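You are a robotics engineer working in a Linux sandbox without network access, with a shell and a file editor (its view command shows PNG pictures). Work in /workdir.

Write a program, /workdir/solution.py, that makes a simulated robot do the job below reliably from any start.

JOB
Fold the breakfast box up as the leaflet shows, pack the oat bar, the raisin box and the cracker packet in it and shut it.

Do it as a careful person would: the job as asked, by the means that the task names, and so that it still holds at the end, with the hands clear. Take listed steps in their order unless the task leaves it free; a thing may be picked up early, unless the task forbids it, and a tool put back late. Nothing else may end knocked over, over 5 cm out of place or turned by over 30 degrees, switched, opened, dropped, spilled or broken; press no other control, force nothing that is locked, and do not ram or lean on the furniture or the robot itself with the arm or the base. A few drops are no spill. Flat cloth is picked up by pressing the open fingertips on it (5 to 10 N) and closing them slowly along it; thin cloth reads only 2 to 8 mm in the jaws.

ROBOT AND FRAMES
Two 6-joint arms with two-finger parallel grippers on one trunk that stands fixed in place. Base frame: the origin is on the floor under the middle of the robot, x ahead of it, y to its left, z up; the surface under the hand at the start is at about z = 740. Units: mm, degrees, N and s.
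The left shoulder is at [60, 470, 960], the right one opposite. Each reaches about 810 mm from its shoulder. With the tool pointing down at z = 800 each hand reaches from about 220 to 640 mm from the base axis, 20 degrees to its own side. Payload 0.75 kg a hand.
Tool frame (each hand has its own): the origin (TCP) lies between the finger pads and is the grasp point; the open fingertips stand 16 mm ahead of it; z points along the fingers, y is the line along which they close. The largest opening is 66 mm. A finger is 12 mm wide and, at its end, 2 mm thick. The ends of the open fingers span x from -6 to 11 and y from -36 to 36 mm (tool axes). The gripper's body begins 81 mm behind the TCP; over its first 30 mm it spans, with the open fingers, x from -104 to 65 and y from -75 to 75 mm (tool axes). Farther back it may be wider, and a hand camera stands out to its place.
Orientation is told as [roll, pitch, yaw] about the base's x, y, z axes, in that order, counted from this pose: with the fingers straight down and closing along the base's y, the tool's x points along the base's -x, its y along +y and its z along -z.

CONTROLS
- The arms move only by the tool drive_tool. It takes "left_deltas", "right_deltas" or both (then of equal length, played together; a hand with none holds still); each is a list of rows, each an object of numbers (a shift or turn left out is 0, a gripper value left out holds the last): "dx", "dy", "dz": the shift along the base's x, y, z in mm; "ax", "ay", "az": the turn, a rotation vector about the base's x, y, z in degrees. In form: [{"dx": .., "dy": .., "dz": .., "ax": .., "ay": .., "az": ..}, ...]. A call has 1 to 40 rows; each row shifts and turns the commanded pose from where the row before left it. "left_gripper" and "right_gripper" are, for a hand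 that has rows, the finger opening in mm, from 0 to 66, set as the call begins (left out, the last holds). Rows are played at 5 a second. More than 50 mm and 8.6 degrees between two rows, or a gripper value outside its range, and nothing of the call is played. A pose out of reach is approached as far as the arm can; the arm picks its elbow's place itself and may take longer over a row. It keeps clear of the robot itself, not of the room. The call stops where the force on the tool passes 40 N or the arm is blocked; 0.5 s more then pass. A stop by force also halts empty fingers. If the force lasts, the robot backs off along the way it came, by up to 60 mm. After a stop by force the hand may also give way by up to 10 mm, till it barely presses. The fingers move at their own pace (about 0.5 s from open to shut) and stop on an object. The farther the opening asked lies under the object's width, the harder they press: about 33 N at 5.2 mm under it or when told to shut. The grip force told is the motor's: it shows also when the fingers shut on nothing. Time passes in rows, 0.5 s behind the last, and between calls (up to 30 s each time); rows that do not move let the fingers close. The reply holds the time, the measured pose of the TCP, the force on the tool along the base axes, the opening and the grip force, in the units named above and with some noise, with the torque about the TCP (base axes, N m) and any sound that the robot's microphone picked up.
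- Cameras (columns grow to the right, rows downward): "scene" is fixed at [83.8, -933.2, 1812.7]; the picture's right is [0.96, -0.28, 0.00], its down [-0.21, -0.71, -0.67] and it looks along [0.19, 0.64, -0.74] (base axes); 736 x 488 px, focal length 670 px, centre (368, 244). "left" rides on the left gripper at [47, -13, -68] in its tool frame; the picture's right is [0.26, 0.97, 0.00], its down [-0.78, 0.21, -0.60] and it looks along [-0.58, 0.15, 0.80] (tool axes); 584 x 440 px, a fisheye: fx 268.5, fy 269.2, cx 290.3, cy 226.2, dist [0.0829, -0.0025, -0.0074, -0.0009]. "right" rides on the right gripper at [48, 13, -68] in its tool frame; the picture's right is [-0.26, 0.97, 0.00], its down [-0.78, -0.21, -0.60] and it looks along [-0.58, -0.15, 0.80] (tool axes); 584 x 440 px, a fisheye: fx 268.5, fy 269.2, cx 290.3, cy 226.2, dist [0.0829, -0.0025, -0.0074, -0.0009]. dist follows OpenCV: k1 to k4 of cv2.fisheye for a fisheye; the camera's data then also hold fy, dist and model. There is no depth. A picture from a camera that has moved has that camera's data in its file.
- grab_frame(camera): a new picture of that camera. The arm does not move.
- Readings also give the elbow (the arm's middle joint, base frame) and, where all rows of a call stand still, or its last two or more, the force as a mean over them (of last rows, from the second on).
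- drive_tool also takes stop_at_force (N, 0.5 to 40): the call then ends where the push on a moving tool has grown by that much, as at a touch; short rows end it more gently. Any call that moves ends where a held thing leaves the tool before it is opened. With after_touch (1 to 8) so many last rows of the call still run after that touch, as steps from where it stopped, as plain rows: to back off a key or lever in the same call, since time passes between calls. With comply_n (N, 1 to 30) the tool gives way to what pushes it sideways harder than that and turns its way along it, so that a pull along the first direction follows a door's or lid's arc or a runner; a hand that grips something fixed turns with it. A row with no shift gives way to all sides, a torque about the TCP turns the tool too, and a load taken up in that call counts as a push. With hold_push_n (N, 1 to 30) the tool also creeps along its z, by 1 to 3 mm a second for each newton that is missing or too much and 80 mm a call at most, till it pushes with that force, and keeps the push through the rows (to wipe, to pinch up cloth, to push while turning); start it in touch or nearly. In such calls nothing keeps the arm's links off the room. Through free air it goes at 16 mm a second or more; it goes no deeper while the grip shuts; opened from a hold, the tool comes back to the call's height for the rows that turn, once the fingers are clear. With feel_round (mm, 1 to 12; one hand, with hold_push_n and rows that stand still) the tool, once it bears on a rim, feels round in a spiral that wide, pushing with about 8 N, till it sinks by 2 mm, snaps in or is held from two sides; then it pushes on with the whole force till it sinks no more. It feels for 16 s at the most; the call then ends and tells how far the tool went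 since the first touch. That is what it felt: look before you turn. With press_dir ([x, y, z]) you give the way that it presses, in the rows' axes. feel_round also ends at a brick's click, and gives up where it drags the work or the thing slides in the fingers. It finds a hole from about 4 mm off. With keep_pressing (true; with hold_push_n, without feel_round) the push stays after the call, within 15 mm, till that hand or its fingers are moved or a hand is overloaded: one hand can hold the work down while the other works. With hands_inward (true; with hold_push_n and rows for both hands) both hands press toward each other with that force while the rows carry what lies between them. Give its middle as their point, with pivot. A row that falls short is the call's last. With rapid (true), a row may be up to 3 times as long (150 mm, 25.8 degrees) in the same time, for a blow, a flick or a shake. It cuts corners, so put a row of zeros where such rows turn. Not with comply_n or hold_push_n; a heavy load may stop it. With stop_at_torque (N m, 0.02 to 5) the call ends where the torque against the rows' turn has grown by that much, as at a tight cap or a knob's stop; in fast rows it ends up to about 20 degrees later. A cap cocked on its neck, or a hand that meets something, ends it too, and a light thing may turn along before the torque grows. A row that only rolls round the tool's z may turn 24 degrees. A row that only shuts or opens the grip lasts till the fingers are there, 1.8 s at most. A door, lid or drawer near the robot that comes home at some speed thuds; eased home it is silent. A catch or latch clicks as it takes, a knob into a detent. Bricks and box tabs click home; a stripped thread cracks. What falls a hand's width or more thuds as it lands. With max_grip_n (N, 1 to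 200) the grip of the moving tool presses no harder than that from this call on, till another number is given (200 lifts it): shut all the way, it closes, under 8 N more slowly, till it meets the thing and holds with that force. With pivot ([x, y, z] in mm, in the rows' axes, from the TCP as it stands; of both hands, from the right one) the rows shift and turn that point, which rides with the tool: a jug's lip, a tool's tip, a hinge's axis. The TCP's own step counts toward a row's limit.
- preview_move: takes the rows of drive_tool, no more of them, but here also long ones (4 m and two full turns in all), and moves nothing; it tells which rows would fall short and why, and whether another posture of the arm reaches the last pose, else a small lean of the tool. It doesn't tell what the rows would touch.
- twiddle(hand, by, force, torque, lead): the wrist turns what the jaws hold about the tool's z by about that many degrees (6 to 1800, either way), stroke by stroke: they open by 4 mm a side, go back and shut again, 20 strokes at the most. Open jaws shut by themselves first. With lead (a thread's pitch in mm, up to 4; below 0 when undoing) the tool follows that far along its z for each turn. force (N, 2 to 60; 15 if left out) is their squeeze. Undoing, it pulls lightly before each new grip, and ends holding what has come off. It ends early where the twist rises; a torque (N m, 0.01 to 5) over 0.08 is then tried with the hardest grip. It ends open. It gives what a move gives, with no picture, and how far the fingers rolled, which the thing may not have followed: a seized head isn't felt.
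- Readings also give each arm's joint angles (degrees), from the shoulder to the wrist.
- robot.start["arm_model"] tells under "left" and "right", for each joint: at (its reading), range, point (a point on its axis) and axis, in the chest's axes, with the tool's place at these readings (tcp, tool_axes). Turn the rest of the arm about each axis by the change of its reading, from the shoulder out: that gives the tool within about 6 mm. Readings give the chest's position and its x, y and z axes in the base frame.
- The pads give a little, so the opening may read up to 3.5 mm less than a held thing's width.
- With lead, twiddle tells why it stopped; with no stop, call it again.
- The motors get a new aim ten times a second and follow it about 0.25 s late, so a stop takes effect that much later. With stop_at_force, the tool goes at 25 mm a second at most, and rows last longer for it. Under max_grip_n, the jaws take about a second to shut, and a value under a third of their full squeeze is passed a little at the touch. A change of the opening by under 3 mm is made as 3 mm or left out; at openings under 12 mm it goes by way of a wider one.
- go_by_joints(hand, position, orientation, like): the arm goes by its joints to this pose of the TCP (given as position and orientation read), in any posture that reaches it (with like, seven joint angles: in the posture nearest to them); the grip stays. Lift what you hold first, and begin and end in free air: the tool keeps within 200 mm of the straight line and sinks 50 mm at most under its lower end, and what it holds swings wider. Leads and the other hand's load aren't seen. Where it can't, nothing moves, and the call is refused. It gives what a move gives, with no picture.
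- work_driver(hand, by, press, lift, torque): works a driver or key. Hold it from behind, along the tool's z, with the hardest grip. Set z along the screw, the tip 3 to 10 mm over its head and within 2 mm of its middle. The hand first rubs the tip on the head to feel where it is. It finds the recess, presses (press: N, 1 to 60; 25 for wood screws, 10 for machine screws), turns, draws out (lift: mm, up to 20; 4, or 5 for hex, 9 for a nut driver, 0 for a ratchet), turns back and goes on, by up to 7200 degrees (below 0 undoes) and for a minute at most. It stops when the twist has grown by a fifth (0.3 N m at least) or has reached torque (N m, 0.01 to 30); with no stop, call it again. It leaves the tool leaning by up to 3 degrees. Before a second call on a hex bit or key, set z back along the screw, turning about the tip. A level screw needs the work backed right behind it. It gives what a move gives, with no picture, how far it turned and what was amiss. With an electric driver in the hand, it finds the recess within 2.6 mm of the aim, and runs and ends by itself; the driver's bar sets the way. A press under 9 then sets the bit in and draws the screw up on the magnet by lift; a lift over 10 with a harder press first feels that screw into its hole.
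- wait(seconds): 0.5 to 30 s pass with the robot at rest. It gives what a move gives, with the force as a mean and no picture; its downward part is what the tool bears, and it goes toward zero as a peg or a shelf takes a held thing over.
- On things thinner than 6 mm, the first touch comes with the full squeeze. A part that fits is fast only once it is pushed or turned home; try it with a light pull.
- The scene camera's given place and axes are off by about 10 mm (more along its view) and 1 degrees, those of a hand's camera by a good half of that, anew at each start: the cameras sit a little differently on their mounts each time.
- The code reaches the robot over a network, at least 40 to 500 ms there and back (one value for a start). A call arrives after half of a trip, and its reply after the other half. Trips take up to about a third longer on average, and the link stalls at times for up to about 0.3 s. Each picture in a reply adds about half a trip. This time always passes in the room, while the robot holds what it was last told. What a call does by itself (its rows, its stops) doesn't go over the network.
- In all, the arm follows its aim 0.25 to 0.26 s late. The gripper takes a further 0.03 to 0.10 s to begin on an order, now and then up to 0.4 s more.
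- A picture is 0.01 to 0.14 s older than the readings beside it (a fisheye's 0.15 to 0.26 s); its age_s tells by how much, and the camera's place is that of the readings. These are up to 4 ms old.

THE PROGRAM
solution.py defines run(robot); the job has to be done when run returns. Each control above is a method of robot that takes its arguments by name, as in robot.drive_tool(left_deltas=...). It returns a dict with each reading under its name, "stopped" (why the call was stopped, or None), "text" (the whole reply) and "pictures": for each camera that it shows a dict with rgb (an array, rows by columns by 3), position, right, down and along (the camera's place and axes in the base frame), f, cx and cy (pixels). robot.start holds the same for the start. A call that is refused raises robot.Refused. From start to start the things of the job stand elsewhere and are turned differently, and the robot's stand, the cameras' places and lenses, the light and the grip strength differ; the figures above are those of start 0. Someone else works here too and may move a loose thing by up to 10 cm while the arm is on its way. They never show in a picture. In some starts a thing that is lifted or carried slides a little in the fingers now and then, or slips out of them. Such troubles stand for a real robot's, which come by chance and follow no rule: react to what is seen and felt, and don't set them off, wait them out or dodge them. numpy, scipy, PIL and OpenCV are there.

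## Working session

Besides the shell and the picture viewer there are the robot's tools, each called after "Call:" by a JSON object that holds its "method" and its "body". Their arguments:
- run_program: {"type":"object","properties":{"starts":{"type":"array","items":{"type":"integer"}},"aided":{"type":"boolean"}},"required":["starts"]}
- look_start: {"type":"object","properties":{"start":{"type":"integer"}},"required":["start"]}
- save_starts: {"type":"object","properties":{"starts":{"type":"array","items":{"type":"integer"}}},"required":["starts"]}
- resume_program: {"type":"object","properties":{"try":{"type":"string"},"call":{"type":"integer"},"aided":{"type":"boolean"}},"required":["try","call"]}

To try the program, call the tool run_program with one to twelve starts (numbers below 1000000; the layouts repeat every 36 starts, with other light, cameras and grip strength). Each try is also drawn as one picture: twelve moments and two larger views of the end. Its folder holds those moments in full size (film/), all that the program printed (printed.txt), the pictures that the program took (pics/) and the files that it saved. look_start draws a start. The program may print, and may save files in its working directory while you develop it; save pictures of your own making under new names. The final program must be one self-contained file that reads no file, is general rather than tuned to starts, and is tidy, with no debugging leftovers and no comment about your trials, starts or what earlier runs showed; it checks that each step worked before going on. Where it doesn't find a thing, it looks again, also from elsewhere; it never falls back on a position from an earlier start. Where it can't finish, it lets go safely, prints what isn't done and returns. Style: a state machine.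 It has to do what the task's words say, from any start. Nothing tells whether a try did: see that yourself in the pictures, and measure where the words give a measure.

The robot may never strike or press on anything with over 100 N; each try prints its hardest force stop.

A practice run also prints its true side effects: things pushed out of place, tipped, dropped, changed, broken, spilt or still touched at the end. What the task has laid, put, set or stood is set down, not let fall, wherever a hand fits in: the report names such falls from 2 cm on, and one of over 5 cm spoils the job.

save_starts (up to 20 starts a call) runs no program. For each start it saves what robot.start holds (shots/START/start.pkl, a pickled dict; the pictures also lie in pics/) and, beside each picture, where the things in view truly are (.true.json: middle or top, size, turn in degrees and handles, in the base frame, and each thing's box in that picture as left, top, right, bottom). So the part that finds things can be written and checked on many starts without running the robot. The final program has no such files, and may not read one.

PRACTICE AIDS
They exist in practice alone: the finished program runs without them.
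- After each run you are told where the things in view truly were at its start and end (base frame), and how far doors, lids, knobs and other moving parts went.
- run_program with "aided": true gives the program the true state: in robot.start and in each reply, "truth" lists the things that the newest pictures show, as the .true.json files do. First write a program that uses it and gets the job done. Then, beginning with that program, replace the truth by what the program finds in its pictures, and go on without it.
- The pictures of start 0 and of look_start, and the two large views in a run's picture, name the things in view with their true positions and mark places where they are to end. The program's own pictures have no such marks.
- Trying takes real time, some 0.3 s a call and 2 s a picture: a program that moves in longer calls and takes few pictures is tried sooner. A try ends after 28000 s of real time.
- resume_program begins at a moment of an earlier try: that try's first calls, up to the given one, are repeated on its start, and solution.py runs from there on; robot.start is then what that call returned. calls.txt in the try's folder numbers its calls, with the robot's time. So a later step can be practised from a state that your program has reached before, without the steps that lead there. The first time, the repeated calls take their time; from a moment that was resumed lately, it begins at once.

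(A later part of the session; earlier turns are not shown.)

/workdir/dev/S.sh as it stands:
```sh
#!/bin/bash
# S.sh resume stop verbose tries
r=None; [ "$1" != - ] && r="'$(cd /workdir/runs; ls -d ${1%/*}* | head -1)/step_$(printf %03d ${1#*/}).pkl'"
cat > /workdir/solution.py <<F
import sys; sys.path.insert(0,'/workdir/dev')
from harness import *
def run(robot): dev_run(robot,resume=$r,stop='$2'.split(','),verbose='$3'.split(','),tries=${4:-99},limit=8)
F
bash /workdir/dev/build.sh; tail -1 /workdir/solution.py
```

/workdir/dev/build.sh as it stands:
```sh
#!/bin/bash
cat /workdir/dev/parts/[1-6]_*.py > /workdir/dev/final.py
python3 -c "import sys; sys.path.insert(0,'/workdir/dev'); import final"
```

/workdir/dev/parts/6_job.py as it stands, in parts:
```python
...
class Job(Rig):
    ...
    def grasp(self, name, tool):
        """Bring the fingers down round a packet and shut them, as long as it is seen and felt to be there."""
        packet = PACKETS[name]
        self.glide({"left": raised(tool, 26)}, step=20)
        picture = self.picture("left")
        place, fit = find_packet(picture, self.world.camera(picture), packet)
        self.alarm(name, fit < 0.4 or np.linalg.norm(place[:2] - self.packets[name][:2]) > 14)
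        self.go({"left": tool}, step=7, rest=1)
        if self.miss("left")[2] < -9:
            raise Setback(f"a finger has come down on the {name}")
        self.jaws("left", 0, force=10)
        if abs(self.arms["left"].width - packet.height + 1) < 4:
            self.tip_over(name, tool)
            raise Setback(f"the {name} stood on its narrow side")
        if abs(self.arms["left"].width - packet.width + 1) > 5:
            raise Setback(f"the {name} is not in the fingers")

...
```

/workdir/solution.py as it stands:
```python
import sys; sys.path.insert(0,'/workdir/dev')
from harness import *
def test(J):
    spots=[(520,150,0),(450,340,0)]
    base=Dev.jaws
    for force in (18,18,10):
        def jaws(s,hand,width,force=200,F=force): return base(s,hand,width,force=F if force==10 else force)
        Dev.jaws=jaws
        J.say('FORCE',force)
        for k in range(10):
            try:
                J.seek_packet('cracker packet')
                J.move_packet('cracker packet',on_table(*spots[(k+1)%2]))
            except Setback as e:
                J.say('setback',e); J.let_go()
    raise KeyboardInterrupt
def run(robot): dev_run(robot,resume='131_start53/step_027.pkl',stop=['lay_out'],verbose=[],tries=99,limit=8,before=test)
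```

Call:
{"method": "resume_program", "body": {"try": "runs/131_start53", "call": 27, "aided": true}}

```text
start 53: the program ran to its end; ended at 934 s after 480 calls; force stops 0; side effects: none; picture: runs/134_start53/film.png
truly, at the start (base frame, mm): breakfast box middle [351.0, 15.0, 741.0], turned -164.0 degrees; oat bar middle [242.0, 282.0, 750.0], turned 119.0 degrees; breakfast box inside top [351.0, 14.0, 743.0], turned -164.0 degrees; raisin box middle [339.0, 328.0, 749.0], turned -153.0 degrees; cracker packet middle [523.0, 207.0, 750.0], turned -14.0 degrees; breakfast box right side middle [235.0, -18.0, 741.0], turned to 0.0 degrees (shut 90.0, open 0.0); breakfast box right back ear middle [271.0, -139.0, 741.0], turned to 0.0 degrees (shut 90.0, open 0.0); breakfast box back wall middle [386.0, -105.0, 741.0], turned to -0.0 degrees (shut 90.0, open 0.0); breakfast box right front ear middle [199.0, 104.0, 741.0], turned to -0.0 degrees (shut 90.0, open 0.0); breakfast box front wall middle [315.0, 136.0, 741.0], turned to -0.0 degrees (shut 90.0, open 0.0); breakfast box wall top middle [308.0, 162.0, 741.0], turned to 0.0 degrees (shut 90.0, open 0.0); breakfast box left side middle [467.0, 49.0, 741.0], turned to 0.0 degrees (shut 90.0, open 0.0); breakfast box inner wall middle [300.0, 188.0, 741.0], turned to 0.0 degrees (shut 90.0, open 0.0); breakfast box left back ear middle [502.0, -71.0, 741.0], turned to 0.0 degrees (shut 90.0, open 0.0); breakfast box left front ear middle [431.0, 172.0, 741.0], turned to -0.0 degrees (shut 90.0, open 0.0); breakfast box right lid wing middle [315.0, -255.0, 741.0], turned to 0.0 degrees (shut 90.0, open 0.0)
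truly, at the end (base frame, mm): breakfast box middle [351.0, 15.0, 741.0], turned -164.0 degrees; oat bar middle [242.0, 282.0, 750.0], turned 119.0 degrees; breakfast box inside top [351.0, 14.0, 743.0], turned -164.0 degrees; raisin box middle [339.0, 328.0, 749.0], turned -153.0 degrees; cracker packet middle [521.0, 143.0, 750.0], turned 0.0 degrees; breakfast box left front ear middle [431.0, 172.0, 741.0], turned to -0.0 degrees (shut 90.0, open 0.0); breakfast box left side middle [467.0, 49.0, 741.0], turned to 0.0 degrees (shut 90.0, open 0.0); breakfast box front wall middle [315.0, 136.0, 741.0], turned to -0.0 degrees (shut 90.0, open 0.0); breakfast box wall top middle [308.0, 162.0, 741.0], turned to 0.0 degrees (shut 90.0, open 0.0); breakfast box inner wall middle [300.0, 188.0, 741.0], turned to 0.0 degrees (shut 90.0, open 0.0); breakfast box left back ear middle [502.0, -71.0, 741.0], turned to 0.0 degrees (shut 90.0, open 0.0); breakfast box lid flap middle [453.0, -332.0, 741.0], turned to 0.0 degrees (shut 90.0, open 0.0); breakfast box lid middle [420.0, -221.0, 741.0], turned to 0.0 degrees (shut 90.0, open 0.0); breakfast box right lid wing middle [315.0, -255.0, 741.0], turned to 0.0 degrees (shut 90.0, open 0.0); breakfast box back wall middle [386.0, -105.0, 741.0], turned to -0.0 degrees (shut 90.0, open 0.0); breakfast box left lid wing middle [528.0, -193.0, 741.0], turned to 0.0 degrees (shut 90.0, open 0.0)
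truly, parts that move: breakfast box right side turns from 90 (shut) to 0 (open) degrees: 0 at the start, 0 to 0 on the way, 0 at the end; breakfast box right back ear turns from 90 (shut) to 0 (open) degrees: 0 at the start, 0 to 0 on the way, 0 at the end; breakfast box back wall turns from 90 (shut) to 0 (open) degrees: -0 at the start, -0 to -0 on the way, -0 at the end; breakfast box right front ear turns from 90 (shut) to 0 (open) degrees: -0 at the start, -0 to -0 on the way, -0 at the end; breakfast box front wall turns from 90 (shut) to 0 (open) degrees: -0 at the start, -0 to -0 on the way, -0 at the end; breakfast box wall top turns from 90 (shut) to 0 (open) degrees: 0 at the start, 0 to 0 on the way, 0 at the end; breakfast box left side turns from 90 (shut) to 0 (open) degrees: 0 at the start, 0 to 0 on the way, 0 at the end; breakfast box inner wall turns from 90 (shut) to 0 (open) degrees: 0 at the start, 0 to 0 on the way, 0 at the end
```

```bash
cd /workdir; grep -v "packets\|lastlook" runs/134_start53/log.txt | cut -c1-90 | uniq -c
```

```text
      1 FORCE 18
     10   > move_packet cracker packet
      1 FORCE 18
     10   > move_packet cracker packet
      1 FORCE 10
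     10   > move_packet cracker packet
      1 END 507 t 933.1
```

```bash
cd /workdir; sed -i 's/self.jaws("left", 0, force=10)/self.jaws("left", 0, force=18)/' dev/parts/6_job.py; grep -n 'force=18' dev/parts/6_job.py; bash dev/S.sh 131_start42/141 ears nip; grep -n "STOP.*40 N" -B2 runs/12[3-9]*/log.txt runs/13[01]*/log.txt | grep -o "^runs/[0-9_a-z]*\|> [a-z_ ]*" | paste -s | tr '\t' ' ' | sed 's/runs\//\n/g' | grep ">" 
```

```text
563:        self.jaws("left", 0, force=18)
654:        self.jaws(hand, length - 8, force=18)
def run(robot): dev_run(robot,resume='131_start42/step_141.pkl',stop='ears'.split(','),verbose='nip'.split(','),tries=99,limit=8)
124_start25 > move_packet oat bar 
124_start25 > nudge_packet oat bar 
124_start25 > move_packet oat bar 
124_start25 > nudge_packet oat bar 
124_start25 > move_packet oat bar 
124_start25 > nudge_packet oat bar 
124_start25 > move_packet oat bar 
124_start25 > nudge_packet oat bar 
124_start25 > move_packet oat bar 
124_start25 > nudge_packet oat bar 
125_start25 > raise_back_wall 
125_start25 > raise_back_wall 
125_start25 > raise_back_wall 
125_start25 > raise_back_wall 
127_start38 > lock_front 
127_start43 > nip right near side 
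131_start42 > nip right far side 
131_start44 > nip right near side 
```

Call:
{"method": "resume_program", "body": {"try": "runs/131_start42", "call": 141, "aided": true}}

```text
start 42: the program ran to its end; ended at 320 s after 59 calls; force stops 0; side effects: none; picture: runs/135_start42/film.png
truly, at the start (base frame, mm): breakfast box middle [475.0, -259.0, 741.0], turned -159.0 degrees; oat bar middle [328.0, 59.0, 750.0], turned 82.0 degrees; breakfast box inside top [475.0, -261.0, 743.0], turned -159.0 degrees; raisin box middle [482.0, 128.0, 749.0], turned 49.0 degrees; cracker packet middle [625.0, 79.0, 750.0], turned 120.0 degrees; breakfast box back wall middle [521.0, -376.0, 741.0], turned to -0.0 degrees (shut 90.0, open 0.0); breakfast box right back ear middle [408.0, -420.0, 741.0], turned to 0.0 degrees (shut 90.0, open 0.0); breakfast box right side middle [362.0, -303.0, 741.0], turned to 0.0 degrees (shut 90.0, open 0.0); breakfast box left back ear middle [633.0, -332.0, 741.0], turned to 0.0 degrees (shut 90.0, open 0.0); breakfast box left side middle [587.0, -215.0, 741.0], turned to 0.0 degrees (shut 90.0, open 0.0); breakfast box lid middle [565.0, -489.0, 741.0], turned to 0.0 degrees (shut 90.0, open 0.0); breakfast box front wall middle [429.0, -142.0, 741.0], turned to -0.0 degrees (shut 90.0, open 0.0); breakfast box right lid wing middle [463.0, -532.0, 741.0], turned to 0.0 degrees (shut 90.0, open 0.0); breakfast box right front ear middle [316.0, -185.0, 741.0], turned to -0.0 degrees (shut 90.0, open 0.0); breakfast box inner wall middle [409.0, -92.0, 741.0], turned to 0.0 degrees (shut 90.0, open 0.0); breakfast box wall top middle [419.0, -117.0, 741.0], turned to 0.0 degrees (shut 90.0, open 0.0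)
truly, at the end (base frame, mm): breakfast box middle [371.0, -57.0, 741.0], turned 179.0 degrees; oat bar middle [372.0, 351.0, 750.0], turned -180.0 degrees; breakfast box inside top [371.0, -59.0, 743.0], turned 179.0 degrees; raisin box middle [488.0, 351.0, 749.0], turned 1.0 degrees; cracker packet middle [625.0, 79.0, 750.0], turned 120.0 degrees; breakfast box inner wall middle [375.0, 123.0, 742.0], turned to 0.1 degrees (shut 90.0, open 0.0); breakfast box wall top middle [374.0, 96.0, 742.0], turned to -0.1 degrees (shut 90.0, open 0.0); breakfast box lid middle [367.0, -303.0, 741.0], turned to 0.0 degrees (shut 90.0, open 0.0); breakfast box back wall middle [369.0, -183.0, 741.0], turned to -0.0 degrees (shut 90.0, open 0.0); breakfast box front wall middle [374.0, 69.0, 742.0], turned to 0.1 degrees (shut 90.0, open 0.0); breakfast box left back ear middle [483.0, -178.0, 765.0], turned to -38.8 degrees (shut 90.0, open 0.0); breakfast box right front ear middle [258.0, 66.0, 765.0], turned to -38.8 degrees (shut 90.0, open 0.0); breakfast box right back ear middle [255.0, -174.0, 765.0], turned to -39.0 degrees (shut 90.0, open 0.0); breakfast box left front ear middle [489.0, 62.0, 765.0], turned to -38.8 degrees (shut 90.0, open 0.0); breakfast box left lid wing middle [478.0, -308.0, 742.0], turned to 0.2 degrees (shut 90.0, open 0.0); breakfast box right lid wing middle [256.0, -304.0, 742.0], turned to 0.2 degrees (shut 90.0, open 0.0)
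truly, parts that move: breakfast box back wall turns from 90 (shut) to 0 (open) degrees: -0 at the start, -0.5 to 0.3 on the way, -0 at the end; breakfast box right back ear turns from 90 (shut) to 0 (open) degrees: 0 at the start, -78.9 to 0.2 on the way, -39 at the end; breakfast box right side turns from 90 (shut) to 0 (open) degrees: 0 at the start, 0 to 161.3 on the way, 88.6 at the end; breakfast box left back ear turns from 90 (shut) to 0 (open) degrees: 0 at the start, -78.6 to 0.1 on the way, -38.8 at the end; breakfast box left side turns from 90 (shut) to 0 (open) degrees: 0 at the start, 0 to 161.1 on the way, 88.8 at the end; breakfast box lid turns from 90 (shut) to 0 (open) degrees: 0 at the start, -0.3 to 0.1 on the way, 0 at the end; breakfast box front wall turns from 90 (shut) to 0 (open) degrees: -0 at the start, -0 to 0.4 on the way, 0.1 at the end; breakfast box right lid wing turns from 90 (shut) to 0 (open) degrees: 0 at the start, 0 to 0.3 on the way, 0.2 at the end
```

```bash
cd /workdir; cat runs/135_start42/log.txt | cut -c1-150
```

```text
SIDE_WALLS 141
  survey 144 t242 [379 -50 0.2] err [1.8 3.2 -0.4]  0/0
  > nip right far side
    nip:10 145 r [121 -78 29] e [1.0 -0.1 2.5] F [1, 1, 2] w66 fs=0.3 377.0 -53.0
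    nip:12 147 r [122 -78 10.8] e [1.4 0.1 2.1] F [1, 1, 2] w66 fs=0.3 377.0 -53.0
    nip:13 148 r [119 -79 2.2] e [-0.6 -1.4 0.5] F [1, 1, 14] w65 fs=0.3 377.0 -53.0
    nip:14 149 r [119 -79 2.2] e [1.1 -1.3 0.4] F [11, 9, 9] w59 fs=0.3 379.0 -53.0
    nip:16 150 r [119 -79 2.2] e [0.9 -1.5 0.4] F [8, 5, 19] w59 fs=0.3 379.0 -53.0
    jaws 151 w54.9 g16 [117 -79 2.2] fs=0.2
    nip:19 152 r [110 -81 16.3] e [0.4 -2.9 -2.0] F [7, 7, 15] w41 fs=13.7 374.0 -55.0
    nip:20 153 r [113 -79 54] e [-0.5 -1.2 -3.3] F [1, 2, -5] w44 fs=13.6 364.0 -58.0
SIDE_WALLS 153
  survey 156 t261 [366 -55 -1.1] err [1.6 3.2 -0.4]  0/0 fs 13/(13.6)
  > move_box
SIDE_WALLS 165
  survey 168 t283 [376 -53 -0.3] err [1.3 3.2 -0.4]  0/0
  > sweep far side
SIDE_WALLS 197
  survey 200 t319 [373 -54 -1.5] err [1.7 3.4 -0.4]  0/0 fs 90/(88.8) ffe -42/-38.8 fbe -38/-38.8
END 200 t 319.5
```

```bash
cd /workdir; bash dev/S.sh - none none
```

```text
def run(robot): dev_run(robot,resume=None,stop='none'.split(','),verbose='none'.split(','),tries=99,limit=8)
```

Call:
{"method": "run_program", "body": {"starts": [36,39,50,55,56,57,58,59,60,61], "aided": true}}

```text
start 36: the program ran to its end; ended at 1306 s after 678 calls; force stops 0; side effects: none; picture: runs/136_start36/film.png
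truly, at the start (base frame, mm): breakfast box middle [345.0, -91.0, 741.0], turned 156.0 degrees; oat bar middle [238.0, 213.0, 750.0], turned -72.0 degrees; breakfast box inside top [344.0, -93.0, 743.0], turned 156.0 degrees; raisin box middle [384.0, 201.0, 749.0], turned -80.0 degrees; cracker packet middle [501.0, 196.0, 750.0], turned 21.0 degrees; breakfast box right side middle [235.0, -41.0, 741.0], turned to 0.0 degrees (shut 90.0, open 0.0); breakfast box back wall middle [293.0, -206.0, 741.0], turned to -0.0 degrees (shut 90.0, open 0.0); breakfast box left side middle [455.0, -141.0, 741.0], turned to 0.0 degrees (shut 90.0, open 0.0); breakfast box front wall middle [397.0, 23.0, 741.0], turned to -0.0 degrees (shut 90.0, open 0.0); breakfast box wall top middle [408.0, 48.0, 741.0], turned to 0.0 degrees (shut 90.0, open 0.0); breakfast box right back ear middle [183.0, -155.0, 741.0], turned to 0.0 degrees (shut 90.0, open 0.0); breakfast box right front ear middle [288.0, 75.0, 741.0], turned to -0.0 degrees (shut 90.0, open 0.0); breakfast box inner wall middle [419.0, 73.0, 741.0], turned to 0.0 degrees (shut 90.0, open 0.0); breakfast box left back ear middle [403.0, -255.0, 741.0], turned to 0.0 degrees (shut 90.0, open 0.0); breakfast box left front ear middle [507.0, -25.0, 741.0], turned to -0.0 degrees (shut 90.0, open 0.0); breakfast box lid middle [243.0, -315.0, 741.0], turned to 0.0 degrees (shut 90.0, open 0.0)
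truly, at the end (base frame, mm): breakfast box wall top middle [385.0, 258.0, 790.0], turned to 82.2 degrees (shut 90.0, open 0.0); breakfast box front wall middle [385.0, 262.0, 766.0], turned to 89.6 degrees (shut 90.0, open 0.0); breakfast box inner wall middle [385.0, 255.0, 767.0], turned to 98.3 degrees (shut 90.0, open 0.0); breakfast box lid flap middle [384.0, 251.0, 763.0], turned to 83.7 degrees (shut 90.0, open 0.0); breakfast box back wall middle [372.0, 58.0, 766.0], turned to 87.5 degrees (shut 90.0, open 0.0); breakfast box lid middle [378.0, 153.0, 786.0], turned to 94.4 degrees (shut 90.0, open 0.0); breakfast box right side middle [283.0, 166.0, 766.0], turned to 91.4 degrees (shut 90.0, open 0.0); breakfast box left side middle [475.0, 154.0, 766.0], turned to 89.7 degrees (shut 90.0, open 0.0); leaflet middle [682.0, -252.0, 873.0], turned -86.0 degrees
truly, parts that move: breakfast box right side turns from 90 (shut) to 0 (open) degrees: 0 at the start, 0 to 161.5 on the way, 91.4 at the end; breakfast box back wall turns from 90 (shut) to 0 (open) degrees: -0 at the start, -0.8 to 90.5 on the way, 87.5 at the end; breakfast box left side turns from 90 (shut) to 0 (open) degrees: 0 at the start, 0 to 161.1 on the way, 89.7 at the end; breakfast box front wall turns from 90 (shut) to 0 (open) degrees: -0 at the start, -0.2 to 90.6 on the way, 89.6 at the end; breakfast box wall top turns from 90 (shut) to 0 (open) degrees: 0 at the start, -0.8 to 99.4 on the way, 82.2 at the end; breakfast box right back ear turns from 90 (shut) to 0 (open) degrees: 0 at the start, -78.8 to 165.8 on the way, 89.5 at the end; breakfast box right front ear turns from 90 (shut) to 0 (open) degrees: -0 at the start, -78.9 to 163.9 on the way, 89.6 at the end; breakfast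 box inner wall turns from 90 (shut) to 0 (open) degrees: 0 at the start, 0 to 111.2 on the way, 98.3 at the end
The box is folded, packed and shut.

start 39: the program ran to its end; ended at 1386 s after 650 calls; force stops 1, the hardest at 40 N; side effects: none; picture: runs/136_start39/film.png
truly, at the start (base frame, mm): breakfast box middle [464.0, -266.0, 741.0], turned -172.0 degrees; oat bar middle [506.0, 202.0, 750.0], turned 112.0 degrees; breakfast box inside top [464.0, -268.0, 743.0], turned -172.0 degrees; raisin box middle [305.0, 15.0, 749.0], turned -134.0 degrees; cracker packet middle [364.0, 107.0, 750.0], turned -175.0 degrees; breakfast box right side middle [344.0, -284.0, 741.0], turned to 0.0 degrees (shut 90.0, open 0.0); breakfast box back wall middle [482.0, -391.0, 741.0], turned to -0.0 degrees (shut 90.0, open 0.0); breakfast box front wall middle [445.0, -142.0, 741.0], turned to -0.0 degrees (shut 90.0, open 0.0); breakfast box left side middle [583.0, -249.0, 741.0], turned to 0.0 degrees (shut 90.0, open 0.0); breakfast box right back ear middle [363.0, -408.0, 741.0], turned to 0.0 degrees (shut 90.0, open 0.0); breakfast box wall top middle [441.0, -115.0, 741.0], turned to 0.0 degrees (shut 90.0, open 0.0); breakfast box right front ear middle [326.0, -158.0, 741.0], turned to -0.0 degrees (shut 90.0, open 0.0); breakfast box left back ear middle [601.0, -373.0, 741.0], turned to 0.0 degrees (shut 90.0, open 0.0); breakfast box inner wall middle [438.0, -88.0, 741.0], turned to 0.0 degrees (shut 90.0, open 0.0); breakfast box left front ear middle [564.0, -123.0, 741.0], turned to -0.0 degrees (shut 90.0, open 0.0); breakfast box lid middle [500.0, -510.0, 741.0], turned to 0.0 degrees (shut 90.0, open 0.0)
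truly, at the end (base frame, mm): breakfast box wall top middle [378.0, 268.0, 790.0], turned to 80.1 degrees (shut 90.0, open 0.0); breakfast box front wall middle [378.0, 271.0, 766.0], turned to 89.5 degrees (shut 90.0, open 0.0); breakfast box inner wall middle [378.0, 264.0, 767.0], turned to 99.0 degrees (shut 90.0, open 0.0); breakfast box back wall middle [366.0, 67.0, 766.0], turned to 87.6 degrees (shut 90.0, open 0.0); breakfast box lid middle [372.0, 162.0, 786.0], turned to 94.4 degrees (shut 90.0, open 0.0); breakfast box left side middle [468.0, 163.0, 766.0], turned to 89.9 degrees (shut 90.0, open 0.0); breakfast box right side middle [276.0, 175.0, 766.0], turned to 91.5 degrees (shut 90.0, open 0.0)
truly, parts that move: breakfast box right side turns from 90 (shut) to 0 (open) degrees: 0 at the start, 0 to 161.7 on the way, 91.5 at the end; breakfast box back wall turns from 90 (shut) to 0 (open) degrees: -0 at the start, -0.4 to 90.5 on the way, 87.6 at the end; breakfast box front wall turns from 90 (shut) to 0 (open) degrees: -0 at the start, -0.2 to 90.6 on the way, 89.5 at the end; breakfast box left side turns from 90 (shut) to 0 (open) degrees: 0 at the start, 0 to 161 on the way, 89.9 at the end; breakfast box right back ear turns from 90 (shut) to 0 (open) degrees: 0 at the start, -78.9 to 167.9 on the way, 89.5 at the end; breakfast box wall top turns from 90 (shut) to 0 (open) degrees: 0 at the start, -0.7 to 100.6 on the way, 80.1 at the end; breakfast box right front ear turns from 90 (shut) to 0 (open) degrees: -0 at the start, -78.9 to 165.2 on the way, 89.6 at the end; breakfast box left back ear turns from 90 (shut) to 0 (open) degrees: 0 at the start, -78.6 to 166.2 on the way, 89.4 at the end
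Setback at the side walls: stopped in row 1 (right hand): the force on the tool passed its limit at 40 N (the readings are from after the stop); the commanded pose is now the measured one
The box is folded, packed and shut.

start 50: the program ran to its end; ended at 1246 s after 629 calls; force stops 0; side effects: none; picture: runs/136_start50/film.png
truly, at the start (base frame, mm): breakfast box middle [341.0, -52.0, 741.0], turned -161.0 degrees; oat bar middle [404.0, 244.0, 750.0], turned 15.0 degrees; breakfast box inside top [342.0, -53.0, 743.0], turned -161.0 degrees; raisin box middle [527.0, 162.0, 749.0], turned 107.0 degrees; cracker packet middle [219.0, 286.0, 750.0], turned -151.0 degrees; breakfast box right side middle [227.0, -91.0, 741.0], turned to 0.0 degrees (shut 90.0, open 0.0); breakfast box left front ear middle [413.0, 108.0, 741.0], turned to -0.0 degrees (shut 90.0, open 0.0); breakfast box front wall middle [300.0, 67.0, 741.0], turned to -0.0 degrees (shut 90.0, open 0.0); breakfast box right front ear middle [186.0, 30.0, 741.0], turned to -0.0 degrees (shut 90.0, open 0.0); breakfast box wall top middle [291.0, 93.0, 741.0], turned to -0.0 degrees (shut 90.0, open 0.0); breakfast box inner wall middle [282.0, 119.0, 741.0], turned to 0.0 degrees (shut 90.0, open 0.0); breakfast box back wall middle [382.0, -170.0, 741.0], turned to -0.0 degrees (shut 90.0, open 0.0); breakfast box left side middle [455.0, -12.0, 741.0], turned to 0.0 degrees (shut 90.0, open 0.0); breakfast box right back ear middle [268.0, -209.0, 741.0], turned to 0.0 degrees (shut 90.0, open 0.0); breakfast box left back ear middle [496.0, -131.0, 741.0], turned to 0.0 degrees (shut 90.0, open 0.0); breakfast box lid middle [421.0, -284.0, 741.0], turned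 to 0.0 degrees (shut 90.0, open 0.0)
truly, at the end (base frame, mm): breakfast box wall top middle [382.0, 279.0, 790.0], turned to 79.7 degrees (shut 90.0, open 0.0); breakfast box front wall middle [382.0, 282.0, 766.0], turned to 89.5 degrees (shut 90.0, open 0.0); breakfast box inner wall middle [381.0, 275.0, 767.0], turned to 99.4 degrees (shut 90.0, open 0.0); breakfast box back wall middle [373.0, 78.0, 766.0], turned to 87.5 degrees (shut 90.0, open 0.0); breakfast box lid middle [377.0, 173.0, 786.0], turned to 94.4 degrees (shut 90.0, open 0.0); breakfast box right side middle [281.0, 185.0, 766.0], turned to 91.1 degrees (shut 90.0, open 0.0); breakfast box left side middle [473.0, 176.0, 766.0], turned to 90.8 degrees (shut 90.0, open 0.0); leaflet middle [700.0, -139.0, 873.0], turned -77.0 degrees
truly, parts that move: breakfast box right side turns from 90 (shut) to 0 (open) degrees: 0 at the start, 0 to 160.9 on the way, 91.1 at the end; breakfast box left front ear turns from 90 (shut) to 0 (open) degrees: -0 at the start, -77.8 to 165.2 on the way, 89.6 at the end; breakfast box front wall turns from 90 (shut) to 0 (open) degrees: -0 at the start, -0.1 to 90.6 on the way, 89.5 at the end; breakfast box right front ear turns from 90 (shut) to 0 (open) degrees: -0 at the start, -78.2 to 165.3 on the way, 89.6 at the end; breakfast box wall top turns from 90 (shut) to 0 (open) degrees: -0 at the start, -0.3 to 98.6 on the way, 79.7 at the end; breakfast box inner wall turns from 90 (shut) to 0 (open) degrees: 0 at the start, 0 to 111.3 on the way, 99.4 at the end; breakfast box back wall turns from 90 (shut) to 0 (open) degrees: -0 at the start, -0.4 to 90.5 on the way, 87.5 at the end; breakfast box left side turns from 90 (shut) to 0 (open) degrees: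 0 at the start, 0 to 160.8 on the way, 90.8 at the end
The box is folded, packed and shut.

start 55: the program ran to its end; ended at 1061 s after 622 calls; force stops 0; side effects: none; picture: runs/136_start55/film.png
truly, at the start (base frame, mm): breakfast box middle [306.0, -73.0, 741.0], turned -175.0 degrees; oat bar middle [254.0, 378.0, 750.0], turned 13.0 degrees; breakfast box inside top [306.0, -75.0, 743.0], turned -175.0 degrees; raisin box middle [420.0, 226.0, 749.0], turned -86.0 degrees; cracker packet middle [455.0, 330.0, 750.0], turned -109.0 degrees; breakfast box front wall middle [295.0, 52.0, 741.0], turned to -0.0 degrees (shut 90.0, open 0.0); breakfast box wall top middle [292.0, 79.0, 741.0], turned to 0.0 degrees (shut 90.0, open 0.0); breakfast box inner wall middle [290.0, 106.0, 741.0], turned to 0.0 degrees (shut 90.0, open 0.0); breakfast box right front ear middle [175.0, 43.0, 741.0], turned to -0.0 degrees (shut 90.0, open 0.0); breakfast box right side middle [186.0, -84.0, 741.0], turned to 0.0 degrees (shut 90.0, open 0.0); breakfast box left front ear middle [415.0, 64.0, 741.0], turned to -0.0 degrees (shut 90.0, open 0.0); breakfast box left side middle [426.0, -63.0, 741.0], turned to 0.0 degrees (shut 90.0, open 0.0); breakfast box back wall middle [318.0, -199.0, 741.0], turned to -0.0 degrees (shut 90.0, open 0.0); breakfast box right back ear middle [198.0, -209.0, 741.0], turned to 0.0 degrees (shut 90.0, open 0.0); breakfast box left back ear middle [437.0, -187.0, 741.0], turned to 0.0 degrees (shut 90.0, open 0.0); breakfast box lid middle [328.0, -319.0, 741.0], turned to 0.0 degrees (shut 90.0, open 0.0)
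truly, at the end (base frame, mm): breakfast box inside top [388.0, 160.0, 743.0], turned 176.0 degrees; breakfast box wall top middle [395.0, 260.0, 790.0], turned to 80.6 degrees (shut 90.0, open 0.0); breakfast box front wall middle [396.0, 263.0, 766.0], turned to 89.5 degrees (shut 90.0, open 0.0); breakfast box inner wall middle [395.0, 256.0, 767.0], turned to 98.5 degrees (shut 90.0, open 0.0); breakfast box back wall middle [382.0, 60.0, 766.0], turned to 87.5 degrees (shut 90.0, open 0.0); breakfast box lid middle [388.0, 155.0, 786.0], turned to 94.4 degrees (shut 90.0, open 0.0); breakfast box left side middle [485.0, 155.0, 766.0], turned to 89.6 degrees (shut 90.0, open 0.0); breakfast box right lid wing middle [299.0, 164.0, 767.0], turned to 98.6 degrees (shut 90.0, open 0.0); breakfast box right side middle [292.0, 169.0, 766.0], turned to 90.1 degrees (shut 90.0, open 0.0); leaflet middle [665.0, -170.0, 873.0], turned -95.0 degrees
truly, parts that move: breakfast box front wall turns from 90 (shut) to 0 (open) degrees: -0 at the start, -0.2 to 90.6 on the way, 89.5 at the end; breakfast box wall top turns from 90 (shut) to 0 (open) degrees: 0 at the start, -0.8 to 98 on the way, 80.6 at the end; breakfast box inner wall turns from 90 (shut) to 0 (open) degrees: 0 at the start, 0 to 109.4 on the way, 98.5 at the end; breakfast box right front ear turns from 90 (shut) to 0 (open) degrees: -0 at the start, -78.2 to 163.9 on the way, 89.6 at the end; breakfast box right side turns from 90 (shut) to 0 (open) degrees: 0 at the start, 0 to 161 on the way, 90.1 at the end; breakfast box left front ear turns from 90 (shut) to 0 (open) degrees: -0 at the start, -76.7 to 165.8 on the way, 89.6 at the end; breakfast box left side turns from 90 (shut) to 0 (open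) degrees: 0 at the start, 0 to 160.6 on the way, 89.6 at the end; breakfast box back wall turns from 90 (shut) to 0 (open) degrees: -0 at the start, -0.5 to 90.5 on the way, 87.5 at the end
The box is folded, packed and shut.

start 56: the program ran to its end; ended at 1056 s after 592 calls; force stops 0; side effects: none; picture: runs/136_start56/film.png
truly, at the start (base frame, mm): breakfast box middle [299.0, -127.0, 741.0], turned -171.0 degrees; oat bar middle [517.0, -41.0, 750.0], turned -43.0 degrees; breakfast box inside top [299.0, -128.0, 743.0], turned -171.0 degrees; raisin box middle [311.0, 137.0, 749.0], turned 35.0 degrees; cracker packet middle [501.0, 151.0, 750.0], turned 139.0 degrees; breakfast box left side middle [418.0, -108.0, 741.0], turned to 0.0 degrees (shut 90.0, open 0.0); breakfast box left back ear middle [438.0, -231.0, 741.0], turned to 0.0 degrees (shut 90.0, open 0.0); breakfast box back wall middle [319.0, -251.0, 741.0], turned to -0.0 degrees (shut 90.0, open 0.0); breakfast box left front ear middle [398.0, 18.0, 741.0], turned to -0.0 degrees (shut 90.0, open 0.0); breakfast box front wall middle [279.0, -3.0, 741.0], turned to -0.0 degrees (shut 90.0, open 0.0); breakfast box left lid wing middle [448.0, -356.0, 741.0], turned to 0.0 degrees (shut 90.0, open 0.0); breakfast box right side middle [180.0, -146.0, 741.0], turned to 0.0 degrees (shut 90.0, open 0.0); breakfast box right back ear middle [200.0, -270.0, 741.0], turned to 0.0 degrees (shut 90.0, open 0.0); breakfast box lid middle [338.0, -370.0, 741.0], turned to 0.0 degrees (shut 90.0, open 0.0); breakfast box wall top middle [275.0, 24.0, 741.0], turned to 0.0 degrees (shut 90.0, open 0.0); breakfast box inner wall middle [270.0, 51.0, 741.0], turned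 to 0.0 degrees (shut 90.0, open 0.0)
truly, at the end (base frame, mm): breakfast box wall top middle [379.0, 271.0, 790.0], turned to 80.0 degrees (shut 90.0, open 0.0); breakfast box front wall middle [379.0, 274.0, 766.0], turned to 89.5 degrees (shut 90.0, open 0.0); breakfast box inner wall middle [379.0, 267.0, 767.0], turned to 99.0 degrees (shut 90.0, open 0.0); breakfast box back wall middle [371.0, 70.0, 766.0], turned to 87.5 degrees (shut 90.0, open 0.0); breakfast box lid middle [375.0, 166.0, 786.0], turned to 94.4 degrees (shut 90.0, open 0.0); breakfast box left side middle [471.0, 169.0, 766.0], turned to 90.9 degrees (shut 90.0, open 0.0); breakfast box right side middle [279.0, 176.0, 766.0], turned to 91.1 degrees (shut 90.0, open 0.0)
truly, parts that move: breakfast box left side turns from 90 (shut) to 0 (open) degrees: 0 at the start, 0 to 160.9 on the way, 90.9 at the end; breakfast box left back ear turns from 90 (shut) to 0 (open) degrees: 0 at the start, -78 to 165.9 on the way, 89.5 at the end; breakfast box back wall turns from 90 (shut) to 0 (open) degrees: -0 at the start, -0.8 to 90.5 on the way, 87.5 at the end; breakfast box left front ear turns from 90 (shut) to 0 (open) degrees: -0 at the start, -78.1 to 165.5 on the way, 89.6 at the end; breakfast box front wall turns from 90 (shut) to 0 (open) degrees: -0 at the start, -0.2 to 90.6 on the way, 89.5 at the end; breakfast box left lid wing turns from 90 (shut) to 0 (open) degrees: 0 at the start, 0 to 172 on the way, 99.8 at the end; breakfast box right side turns from 90 (shut) to 0 (open) degrees: 0 at the start, 0 to 161.3 on the way, 91.1 at the end; breakfast box right back ear turns from 90 (shut) to 0 (open) degrees: 0 at the start, -78.9 to 167.4 on the way, 89.5 at the end
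The box is folded, packed and shut.

start 57: the program ran to its end; ended at 1124 s after 629 calls; force stops 1, the hardest at 40 N; side effects: none; picture: runs/136_start57/film.png
truly, at the start (base frame, mm): breakfast box middle [377.0, -63.0, 741.0], turned 141.0 degrees; oat bar middle [328.0, 354.0, 750.0], turned 93.0 degrees; breakfast box inside top [376.0, -65.0, 743.0], turned 141.0 degrees; raisin box middle [440.0, 307.0, 749.0], turned -67.0 degrees; cracker packet middle [285.0, 177.0, 750.0], turned -154.0 degrees; breakfast box right side middle [283.0, 13.0, 741.0], turned to 0.0 degrees (shut 90.0, open 0.0); breakfast box right back ear middle [204.0, -84.0, 741.0], turned to 0.0 degrees (shut 90.0, open 0.0); breakfast box right front ear middle [364.0, 112.0, 741.0], turned to -0.0 degrees (shut 90.0, open 0.0); breakfast box back wall middle [297.0, -161.0, 741.0], turned to -0.0 degrees (shut 90.0, open 0.0); breakfast box front wall middle [457.0, 34.0, 741.0], turned to -0.0 degrees (shut 90.0, open 0.0); breakfast box wall top middle [474.0, 55.0, 741.0], turned to -0.0 degrees (shut 90.0, open 0.0); breakfast box inner wall middle [491.0, 76.0, 741.0], turned to 0.0 degrees (shut 90.0, open 0.0); breakfast box left side middle [470.0, -140.0, 741.0], turned to 0.0 degrees (shut 90.0, open 0.0); breakfast box right lid wing middle [132.0, -186.0, 741.0], turned to 0.0 degrees (shut 90.0, open 0.0); breakfast box left back ear middle [390.0, -237.0, 741.0], turned to 0.0 degrees (shut 90.0, open 0.0); breakfast box lid middle [220.0, -254.0, 741.0], turned to -0.0 degrees (shut 90.0, open 0.0)
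truly, at the end (base frame, mm): breakfast box wall top middle [386.0, 275.0, 790.0], turned to 80.3 degrees (shut 90.0, open 0.0); breakfast box front wall middle [386.0, 279.0, 766.0], turned to 89.5 degrees (shut 90.0, open 0.0); breakfast box inner wall middle [386.0, 272.0, 767.0], turned to 98.7 degrees (shut 90.0, open 0.0); breakfast box back wall middle [378.0, 74.0, 766.0], turned to 87.5 degrees (shut 90.0, open 0.0); breakfast box lid middle [382.0, 170.0, 786.0], turned to 94.4 degrees (shut 90.0, open 0.0); breakfast box left side middle [478.0, 173.0, 766.0], turned to 89.9 degrees (shut 90.0, open 0.0); breakfast box right side middle [286.0, 181.0, 766.0], turned to 90.0 degrees (shut 90.0, open 0.0); leaflet middle [728.0, -16.0, 873.0], turned -105.0 degrees
truly, parts that move: breakfast box right side turns from 90 (shut) to 0 (open) degrees: 0 at the start, 0 to 150.5 on the way, 90 at the end; breakfast box right back ear turns from 90 (shut) to 0 (open) degrees: 0 at the start, -38.8 to 166.2 on the way, 89.4 at the end; breakfast box right front ear turns from 90 (shut) to 0 (open) degrees: -0 at the start, -38.9 to 165.2 on the way, 89.6 at the end; breakfast box back wall turns from 90 (shut) to 0 (open) degrees: -0 at the start, -0.8 to 90.5 on the way, 87.5 at the end; breakfast box front wall turns from 90 (shut) to 0 (open) degrees: -0 at the start, -0.2 to 90.6 on the way, 89.5 at the end; breakfast box wall top turns from 90 (shut) to 0 (open) degrees: -0 at the start, -0.6 to 98.2 on the way, 80.3 at the end; breakfast box inner wall turns from 90 (shut) to 0 (open) degrees: 0 at the start, 0 to 111 on the way, 98.7 at the end; breakfast box left side turns from 90 (shut) to 0 (open) degrees: 0 at the start, 0 to 160.5 on the way,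 89.9 at the end
Setback at moving the packets aside: the cracker packet has been moved
Setback at the side walls: stopped in row 6 (right hand): the force on the tool passed its limit at 40 N (the readings are from after the stop); the commanded pose is now the measured one
The box is folded, packed and shut.

start 58: the program ran to its end; ended at 1304 s after 660 calls; force stops 0; side effects: none; picture: runs/136_start58/film.png
truly, at the start (base frame, mm): breakfast box middle [440.0, -198.0, 741.0], turned -158.0 degrees; oat bar middle [327.0, 44.0, 750.0], turned -77.0 degrees; breakfast box inside top [441.0, -200.0, 743.0], turned -158.0 degrees; raisin box middle [397.0, 304.0, 749.0], turned -75.0 degrees; cracker packet middle [449.0, 90.0, 750.0], turned 11.0 degrees; breakfast box right side middle [328.0, -244.0, 741.0], turned to 0.0 degrees (shut 90.0, open 0.0); breakfast box front wall middle [393.0, -82.0, 741.0], turned to -0.0 degrees (shut 90.0, open 0.0); breakfast box right front ear middle [280.0, -126.0, 741.0], turned to -0.0 degrees (shut 90.0, open 0.0); breakfast box wall top middle [382.0, -56.0, 741.0], turned to 0.0 degrees (shut 90.0, open 0.0); breakfast box inner wall middle [372.0, -31.0, 741.0], turned to 0.0 degrees (shut 90.0, open 0.0); breakfast box back wall middle [488.0, -315.0, 741.0], turned to -0.0 degrees (shut 90.0, open 0.0); breakfast box right back ear middle [376.0, -360.0, 741.0], turned to 0.0 degrees (shut 90.0, open 0.0); breakfast box left side middle [552.0, -153.0, 741.0], turned to 0.0 degrees (shut 90.0, open 0.0); breakfast box left front ear middle [504.0, -35.0, 741.0], turned to -0.0 degrees (shut 90.0, open 0.0); breakfast box left back ear middle [599.0, -269.0, 741.0], turned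 to 0.0 degrees (shut 90.0, open 0.0); breakfast box lid middle [533.0, -426.0, 741.0], turned to 0.0 degrees (shut 90.0, open 0.0)
truly, at the end (base frame, mm): breakfast box wall top middle [377.0, 267.0, 790.0], turned to 80.7 degrees (shut 90.0, open 0.0); breakfast box front wall middle [377.0, 271.0, 766.0], turned to 89.5 degrees (shut 90.0, open 0.0); breakfast box inner wall middle [377.0, 264.0, 767.0], turned to 98.3 degrees (shut 90.0, open 0.0); breakfast box back wall middle [370.0, 66.0, 766.0], turned to 87.6 degrees (shut 90.0, open 0.0); breakfast box lid middle [374.0, 162.0, 786.0], turned to 94.4 degrees (shut 90.0, open 0.0); breakfast box left side middle [470.0, 166.0, 766.0], turned to 90.5 degrees (shut 90.0, open 0.0); breakfast box right lid wing middle [285.0, 168.0, 767.0], turned to 99.1 degrees (shut 90.0, open 0.0); breakfast box right side middle [278.0, 172.0, 766.0], turned to 90.6 degrees (shut 90.0, open 0.0)
truly, parts that move: breakfast box right side turns from 90 (shut) to 0 (open) degrees: 0 at the start, 0 to 161.5 on the way, 90.6 at the end; breakfast box front wall turns from 90 (shut) to 0 (open) degrees: -0 at the start, -0.2 to 90.6 on the way, 89.5 at the end; breakfast box right front ear turns from 90 (shut) to 0 (open) degrees: -0 at the start, -78.9 to 164.3 on the way, 89.6 at the end; breakfast box wall top turns from 90 (shut) to 0 (open) degrees: 0 at the start, -0.8 to 98.2 on the way, 80.7 at the end; breakfast box inner wall turns from 90 (shut) to 0 (open) degrees: 0 at the start, -0.1 to 111.1 on the way, 98.3 at the end; breakfast box back wall turns from 90 (shut) to 0 (open) degrees: -0 at the start, -0.5 to 90.5 on the way, 87.6 at the end; breakfast box right back ear turns from 90 (shut) to 0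 (open) degrees: 0 at the start, -78.8 to 165.9 on the way, 89.5 at the end; breakfast box left side turns from 90 (shut) to 0 (open) degrees: 0 at the start, 0 to 160.4 on the way, 90.5 at the end
The box is folded, packed and shut.

start 59: the program ran to its end; ended at 1239 s after 641 calls; force stops 0; side effects: none; picture: runs/136_start59/film.png
truly, at the start (base frame, mm): breakfast box middle [286.0, -210.0, 741.0], turned -177.0 degrees; oat bar middle [366.0, 187.0, 750.0], turned -34.0 degrees; breakfast box inside top [286.0, -212.0, 743.0], turned -177.0 degrees; raisin box middle [422.0, 72.0, 749.0], turned -59.0 degrees; cracker packet middle [545.0, 130.0, 750.0], turned 57.0 degrees; breakfast box left back ear middle [413.0, -329.0, 741.0], turned to 0.0 degrees (shut 90.0, open 0.0); leaflet middle [670.0, -214.0, 873.0], turned -89.0 degrees; breakfast box left lid wing middle [410.0, -454.0, 741.0], turned to 0.0 degrees (shut 90.0, open 0.0); breakfast box left side middle [406.0, -204.0, 741.0], turned to 0.0 degrees (shut 90.0, open 0.0); breakfast box back wall middle [293.0, -336.0, 741.0], turned to -0.0 degrees (shut 90.0, open 0.0); breakfast box lid middle [299.0, -456.0, 741.0], turned to 0.0 degrees (shut 90.0, open 0.0); breakfast box inner wall middle [276.0, -31.0, 741.0], turned to 0.0 degrees (shut 90.0, open 0.0); breakfast box wall top middle [278.0, -57.0, 741.0], turned to 0.0 degrees (shut 90.0, open 0.0); breakfast box left front ear middle [399.0, -77.0, 741.0], turned to -0.0 degrees (shut 90.0, open 0.0); breakfast box front wall middle [279.0, -85.0, 741.0], turned to -0.0 degrees (shut 90.0, open 0.0); breakfast box lid flap middle [305.0, -572.0, 741.0], turned to 0.0 degrees (shut 90.0, open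 0.0)
truly, at the end (base frame, mm): breakfast box inside top [375.0, 176.0, 743.0], turned 179.0 degrees; breakfast box wall top middle [377.0, 277.0, 790.0], turned to 80.0 degrees (shut 90.0, open 0.0); breakfast box front wall middle [377.0, 280.0, 766.0], turned to 89.5 degrees (shut 90.0, open 0.0); breakfast box inner wall middle [377.0, 273.0, 767.0], turned to 99.0 degrees (shut 90.0, open 0.0); breakfast box back wall middle [373.0, 76.0, 766.0], turned to 87.5 degrees (shut 90.0, open 0.0); breakfast box lid flap middle [377.0, 268.0, 763.0], turned to 85.4 degrees (shut 90.0, open 0.0); breakfast box lid middle [375.0, 171.0, 786.0], turned to 94.4 degrees (shut 90.0, open 0.0); breakfast box left side middle [471.0, 176.0, 766.0], turned to 90.6 degrees (shut 90.0, open 0.0); breakfast box right lid wing middle [285.0, 176.0, 767.0], turned to 95.7 degrees (shut 90.0, open 0.0); breakfast box right side middle [279.0, 180.0, 766.0], turned to 90.9 degrees (shut 90.0, open 0.0); leaflet middle [670.0, -214.0, 873.0], turned -89.0 degrees
truly, parts that move: breakfast box left back ear turns from 90 (shut) to 0 (open) degrees: 0 at the start, -76.1 to 166.3 on the way, 89.5 at the end; breakfast box left lid wing turns from 90 (shut) to 0 (open) degrees: 0 at the start, 0 to 172 on the way, 100 at the end; breakfast box left side turns from 90 (shut) to 0 (open) degrees: 0 at the start, 0 to 160.4 on the way, 90.6 at the end; breakfast box back wall turns from 90 (shut) to 0 (open) degrees: -0 at the start, -0.6 to 90.5 on the way, 87.5 at the end; breakfast box lid turns from 90 (shut) to 0 (open) degrees: 0 at the start, -1.9 to 94.4 on the way, 94.4 at the end; breakfast box inner wall turns from 90 (shut) to 0 (open) degrees: 0 at the start, 0 to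 111.1 on the way, 99 at the end; breakfast box wall top turns from 90 (shut) to 0 (open) degrees: 0 at the start, -0.8 to 101.8 on the way, 80 at the end; breakfast box left front ear turns from 90 (shut) to 0 (open) degrees: -0 at the start, -76.1 to 165.2 on the way, 89.6 at the end
Setback at laying the blank out: the box has been moved
The box is folded, packed and shut.

start 60: the program ran to its end; ended at 1152 s after 641 calls; force stops 0; side effects: none; picture: runs/136_start60/film.png
truly, at the start (base frame, mm): breakfast box middle [385.0, -207.0, 741.0], turned 177.0 degrees; oat bar middle [609.0, 146.0, 750.0], turned -146.0 degrees; breakfast box inside top [385.0, -209.0, 743.0], turned 177.0 degrees; raisin box middle [343.0, 44.0, 749.0], turned -166.0 degrees; cracker packet middle [354.0, 170.0, 750.0], turned -67.0 degrees; breakfast box right side middle [265.0, -202.0, 741.0], turned to 0.0 degrees (shut 90.0, open 0.0); breakfast box front wall middle [391.0, -82.0, 741.0], turned to -0.0 degrees (shut 90.0, open 0.0); breakfast box back wall middle [379.0, -333.0, 741.0], turned to -0.0 degrees (shut 90.0, open 0.0); breakfast box left side middle [506.0, -213.0, 741.0], turned to 0.0 degrees (shut 90.0, open 0.0); breakfast box wall top middle [393.0, -54.0, 741.0], turned to 0.0 degrees (shut 90.0, open 0.0); breakfast box right front ear middle [271.0, -74.0, 741.0], turned to -0.0 degrees (shut 90.0, open 0.0); breakfast box right back ear middle [259.0, -327.0, 741.0], turned to 0.0 degrees (shut 90.0, open 0.0); breakfast box inner wall middle [394.0, -28.0, 741.0], turned to 0.0 degrees (shut 90.0, open 0.0); breakfast box left front ear middle [512.0, -86.0, 741.0], turned to -0.0 degrees (shut 90.0, open 0.0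); breakfast box left back ear middle [499.0, -338.0, 741.0], turned to 0.0 degrees (shut 90.0, open 0.0); breakfast box lid middle [373.0, -453.0, 741.0], turned to 0.0 degrees (shut 90.0, open 0.0)
truly, at the end (base frame, mm): breakfast box wall top middle [375.0, 270.0, 790.0], turned to 80.0 degrees (shut 90.0, open 0.0); breakfast box front wall middle [375.0, 274.0, 766.0], turned to 89.5 degrees (shut 90.0, open 0.0); breakfast box inner wall middle [375.0, 267.0, 767.0], turned to 99.0 degrees (shut 90.0, open 0.0); breakfast box back wall middle [369.0, 69.0, 766.0], turned to 87.6 degrees (shut 90.0, open 0.0); breakfast box lid middle [372.0, 165.0, 786.0], turned to 94.4 degrees (shut 90.0, open 0.0); breakfast box left side middle [468.0, 169.0, 766.0], turned to 90.4 degrees (shut 90.0, open 0.0); breakfast box right side middle [275.0, 175.0, 766.0], turned to 90.0 degrees (shut 90.0, open 0.0)
truly, parts that move: breakfast box right side turns from 90 (shut) to 0 (open) degrees: 0 at the start, 0 to 161.1 on the way, 90 at the end; breakfast box front wall turns from 90 (shut) to 0 (open) degrees: -0 at the start, -0.2 to 90.5 on the way, 89.5 at the end; breakfast box back wall turns from 90 (shut) to 0 (open) degrees: -0 at the start, -0.6 to 90.5 on the way, 87.6 at the end; breakfast box left side turns from 90 (shut) to 0 (open) degrees: 0 at the start, 0 to 160.9 on the way, 90.4 at the end; breakfast box wall top turns from 90 (shut) to 0 (open) degrees: 0 at the start, -4.1 to 98.1 on the way, 80 at the end; breakfast box right front ear turns from 90 (shut) to 0 (open) degrees: -0 at the start, -78.8 to 165.5 on the way, 89.6 at the end; breakfast box right back ear turns from 90 (shut) to 0 (open) degrees: 0 at the start, -78.7 to 165.3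 on the way, 89.4 at the end; breakfast box inner wall turns from 90 (shut) to 0 (open) degrees: 0 at the start, 0 to 110.5 on the way, 99 at the end
The box is folded, packed and shut.

start 61: the program ran to its end; ended at 1197 s after 657 calls; force stops 1, the hardest at 40 N; side effects: none; picture: runs/136_start61/film.png
truly, at the start (base frame, mm): breakfast box middle [386.0, -86.0, 741.0], turned 178.0 degrees; oat bar middle [346.0, 238.0, 750.0], turned 49.0 degrees; breakfast box inside top [386.0, -87.0, 743.0], turned 178.0 degrees; raisin box middle [572.0, 153.0, 749.0], turned -70.0 degrees; cracker packet middle [522.0, 309.0, 750.0], turned -132.0 degrees; breakfast box right front ear middle [271.0, 46.0, 741.0], turned to -0.0 degrees (shut 90.0, open 0.0); breakfast box right side middle [266.0, -81.0, 741.0], turned to 0.0 degrees (shut 90.0, open 0.0); breakfast box front wall middle [391.0, 40.0, 741.0], turned to -0.0 degrees (shut 90.0, open 0.0); breakfast box wall top middle [393.0, 67.0, 741.0], turned to 0.0 degrees (shut 90.0, open 0.0); breakfast box inner wall middle [394.0, 94.0, 741.0], turned to 0.0 degrees (shut 90.0, open 0.0); breakfast box right back ear middle [261.0, -206.0, 741.0], turned to 0.0 degrees (shut 90.0, open 0.0); breakfast box back wall middle [381.0, -211.0, 741.0], turned to -0.0 degrees (shut 90.0, open 0.0); breakfast box left front ear middle [512.0, 37.0, 741.0], turned to -0.0 degrees (shut 90.0, open 0.0); breakfast box left side middle [507.0, -91.0, 741.0], turned to 0.0 degrees (shut 90.0, open 0.0); breakfast box left back ear middle [502.0, -216.0, 741.0], turned to 0.0 degrees (shut 90.0, open 0.0); breakfast box right lid wing middle [266.0, -331.0, 741.0], turned to 0.0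 degrees (shut 90.0, open 0.0)
truly, at the end (base frame, mm): breakfast box wall top middle [378.0, 273.0, 790.0], turned to 80.3 degrees (shut 90.0, open 0.0); breakfast box front wall middle [378.0, 276.0, 766.0], turned to 89.5 degrees (shut 90.0, open 0.0); breakfast box inner wall middle [378.0, 269.0, 767.0], turned to 98.7 degrees (shut 90.0, open 0.0); breakfast box lid flap middle [378.0, 264.0, 769.0], turned to 86.8 degrees (shut 90.0, open 0.0); breakfast box back wall middle [376.0, 71.0, 766.0], turned to 87.4 degrees (shut 90.0, open 0.0); breakfast box lid middle [377.0, 167.0, 789.0], turned to 92.9 degrees (shut 90.0, open 0.0); breakfast box left side middle [473.0, 173.0, 766.0], turned to 90.5 degrees (shut 90.0, open 0.0); breakfast box right side middle [281.0, 175.0, 766.0], turned to 91.5 degrees (shut 90.0, open 0.0)
truly, parts that move: breakfast box right front ear turns from 90 (shut) to 0 (open) degrees: -0 at the start, -78.8 to 164.4 on the way, 89.6 at the end; breakfast box right side turns from 90 (shut) to 0 (open) degrees: 0 at the start, 0 to 161.5 on the way, 91.5 at the end; breakfast box front wall turns from 90 (shut) to 0 (open) degrees: -0 at the start, -0.2 to 90.6 on the way, 89.5 at the end; breakfast box wall top turns from 90 (shut) to 0 (open) degrees: 0 at the start, -3.1 to 98 on the way, 80.3 at the end; breakfast box inner wall turns from 90 (shut) to 0 (open) degrees: 0 at the start, 0 to 110 on the way, 98.7 at the end; breakfast box right back ear turns from 90 (shut) to 0 (open) degrees: 0 at the start, -78.9 to 167.5 on the way, 89.5 at the end; breakfast box back wall turns from 90 (shut) to 0 (open) degrees: -0 at the start, -0.7 to 90.5 on the way, 87.4 at the end; breakfast box left front ear turns from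 90 (shut) to 0 (open) degrees: -0 at the start, -78 to 165.8 on the way, 89.6 at the end
Setback at the side walls: stopped in row 6 (right hand): the force on the tool passed its limit at 40 N (the readings are from after the stop); the commanded pose is now the measured one
The box is folded, packed and shut.
```

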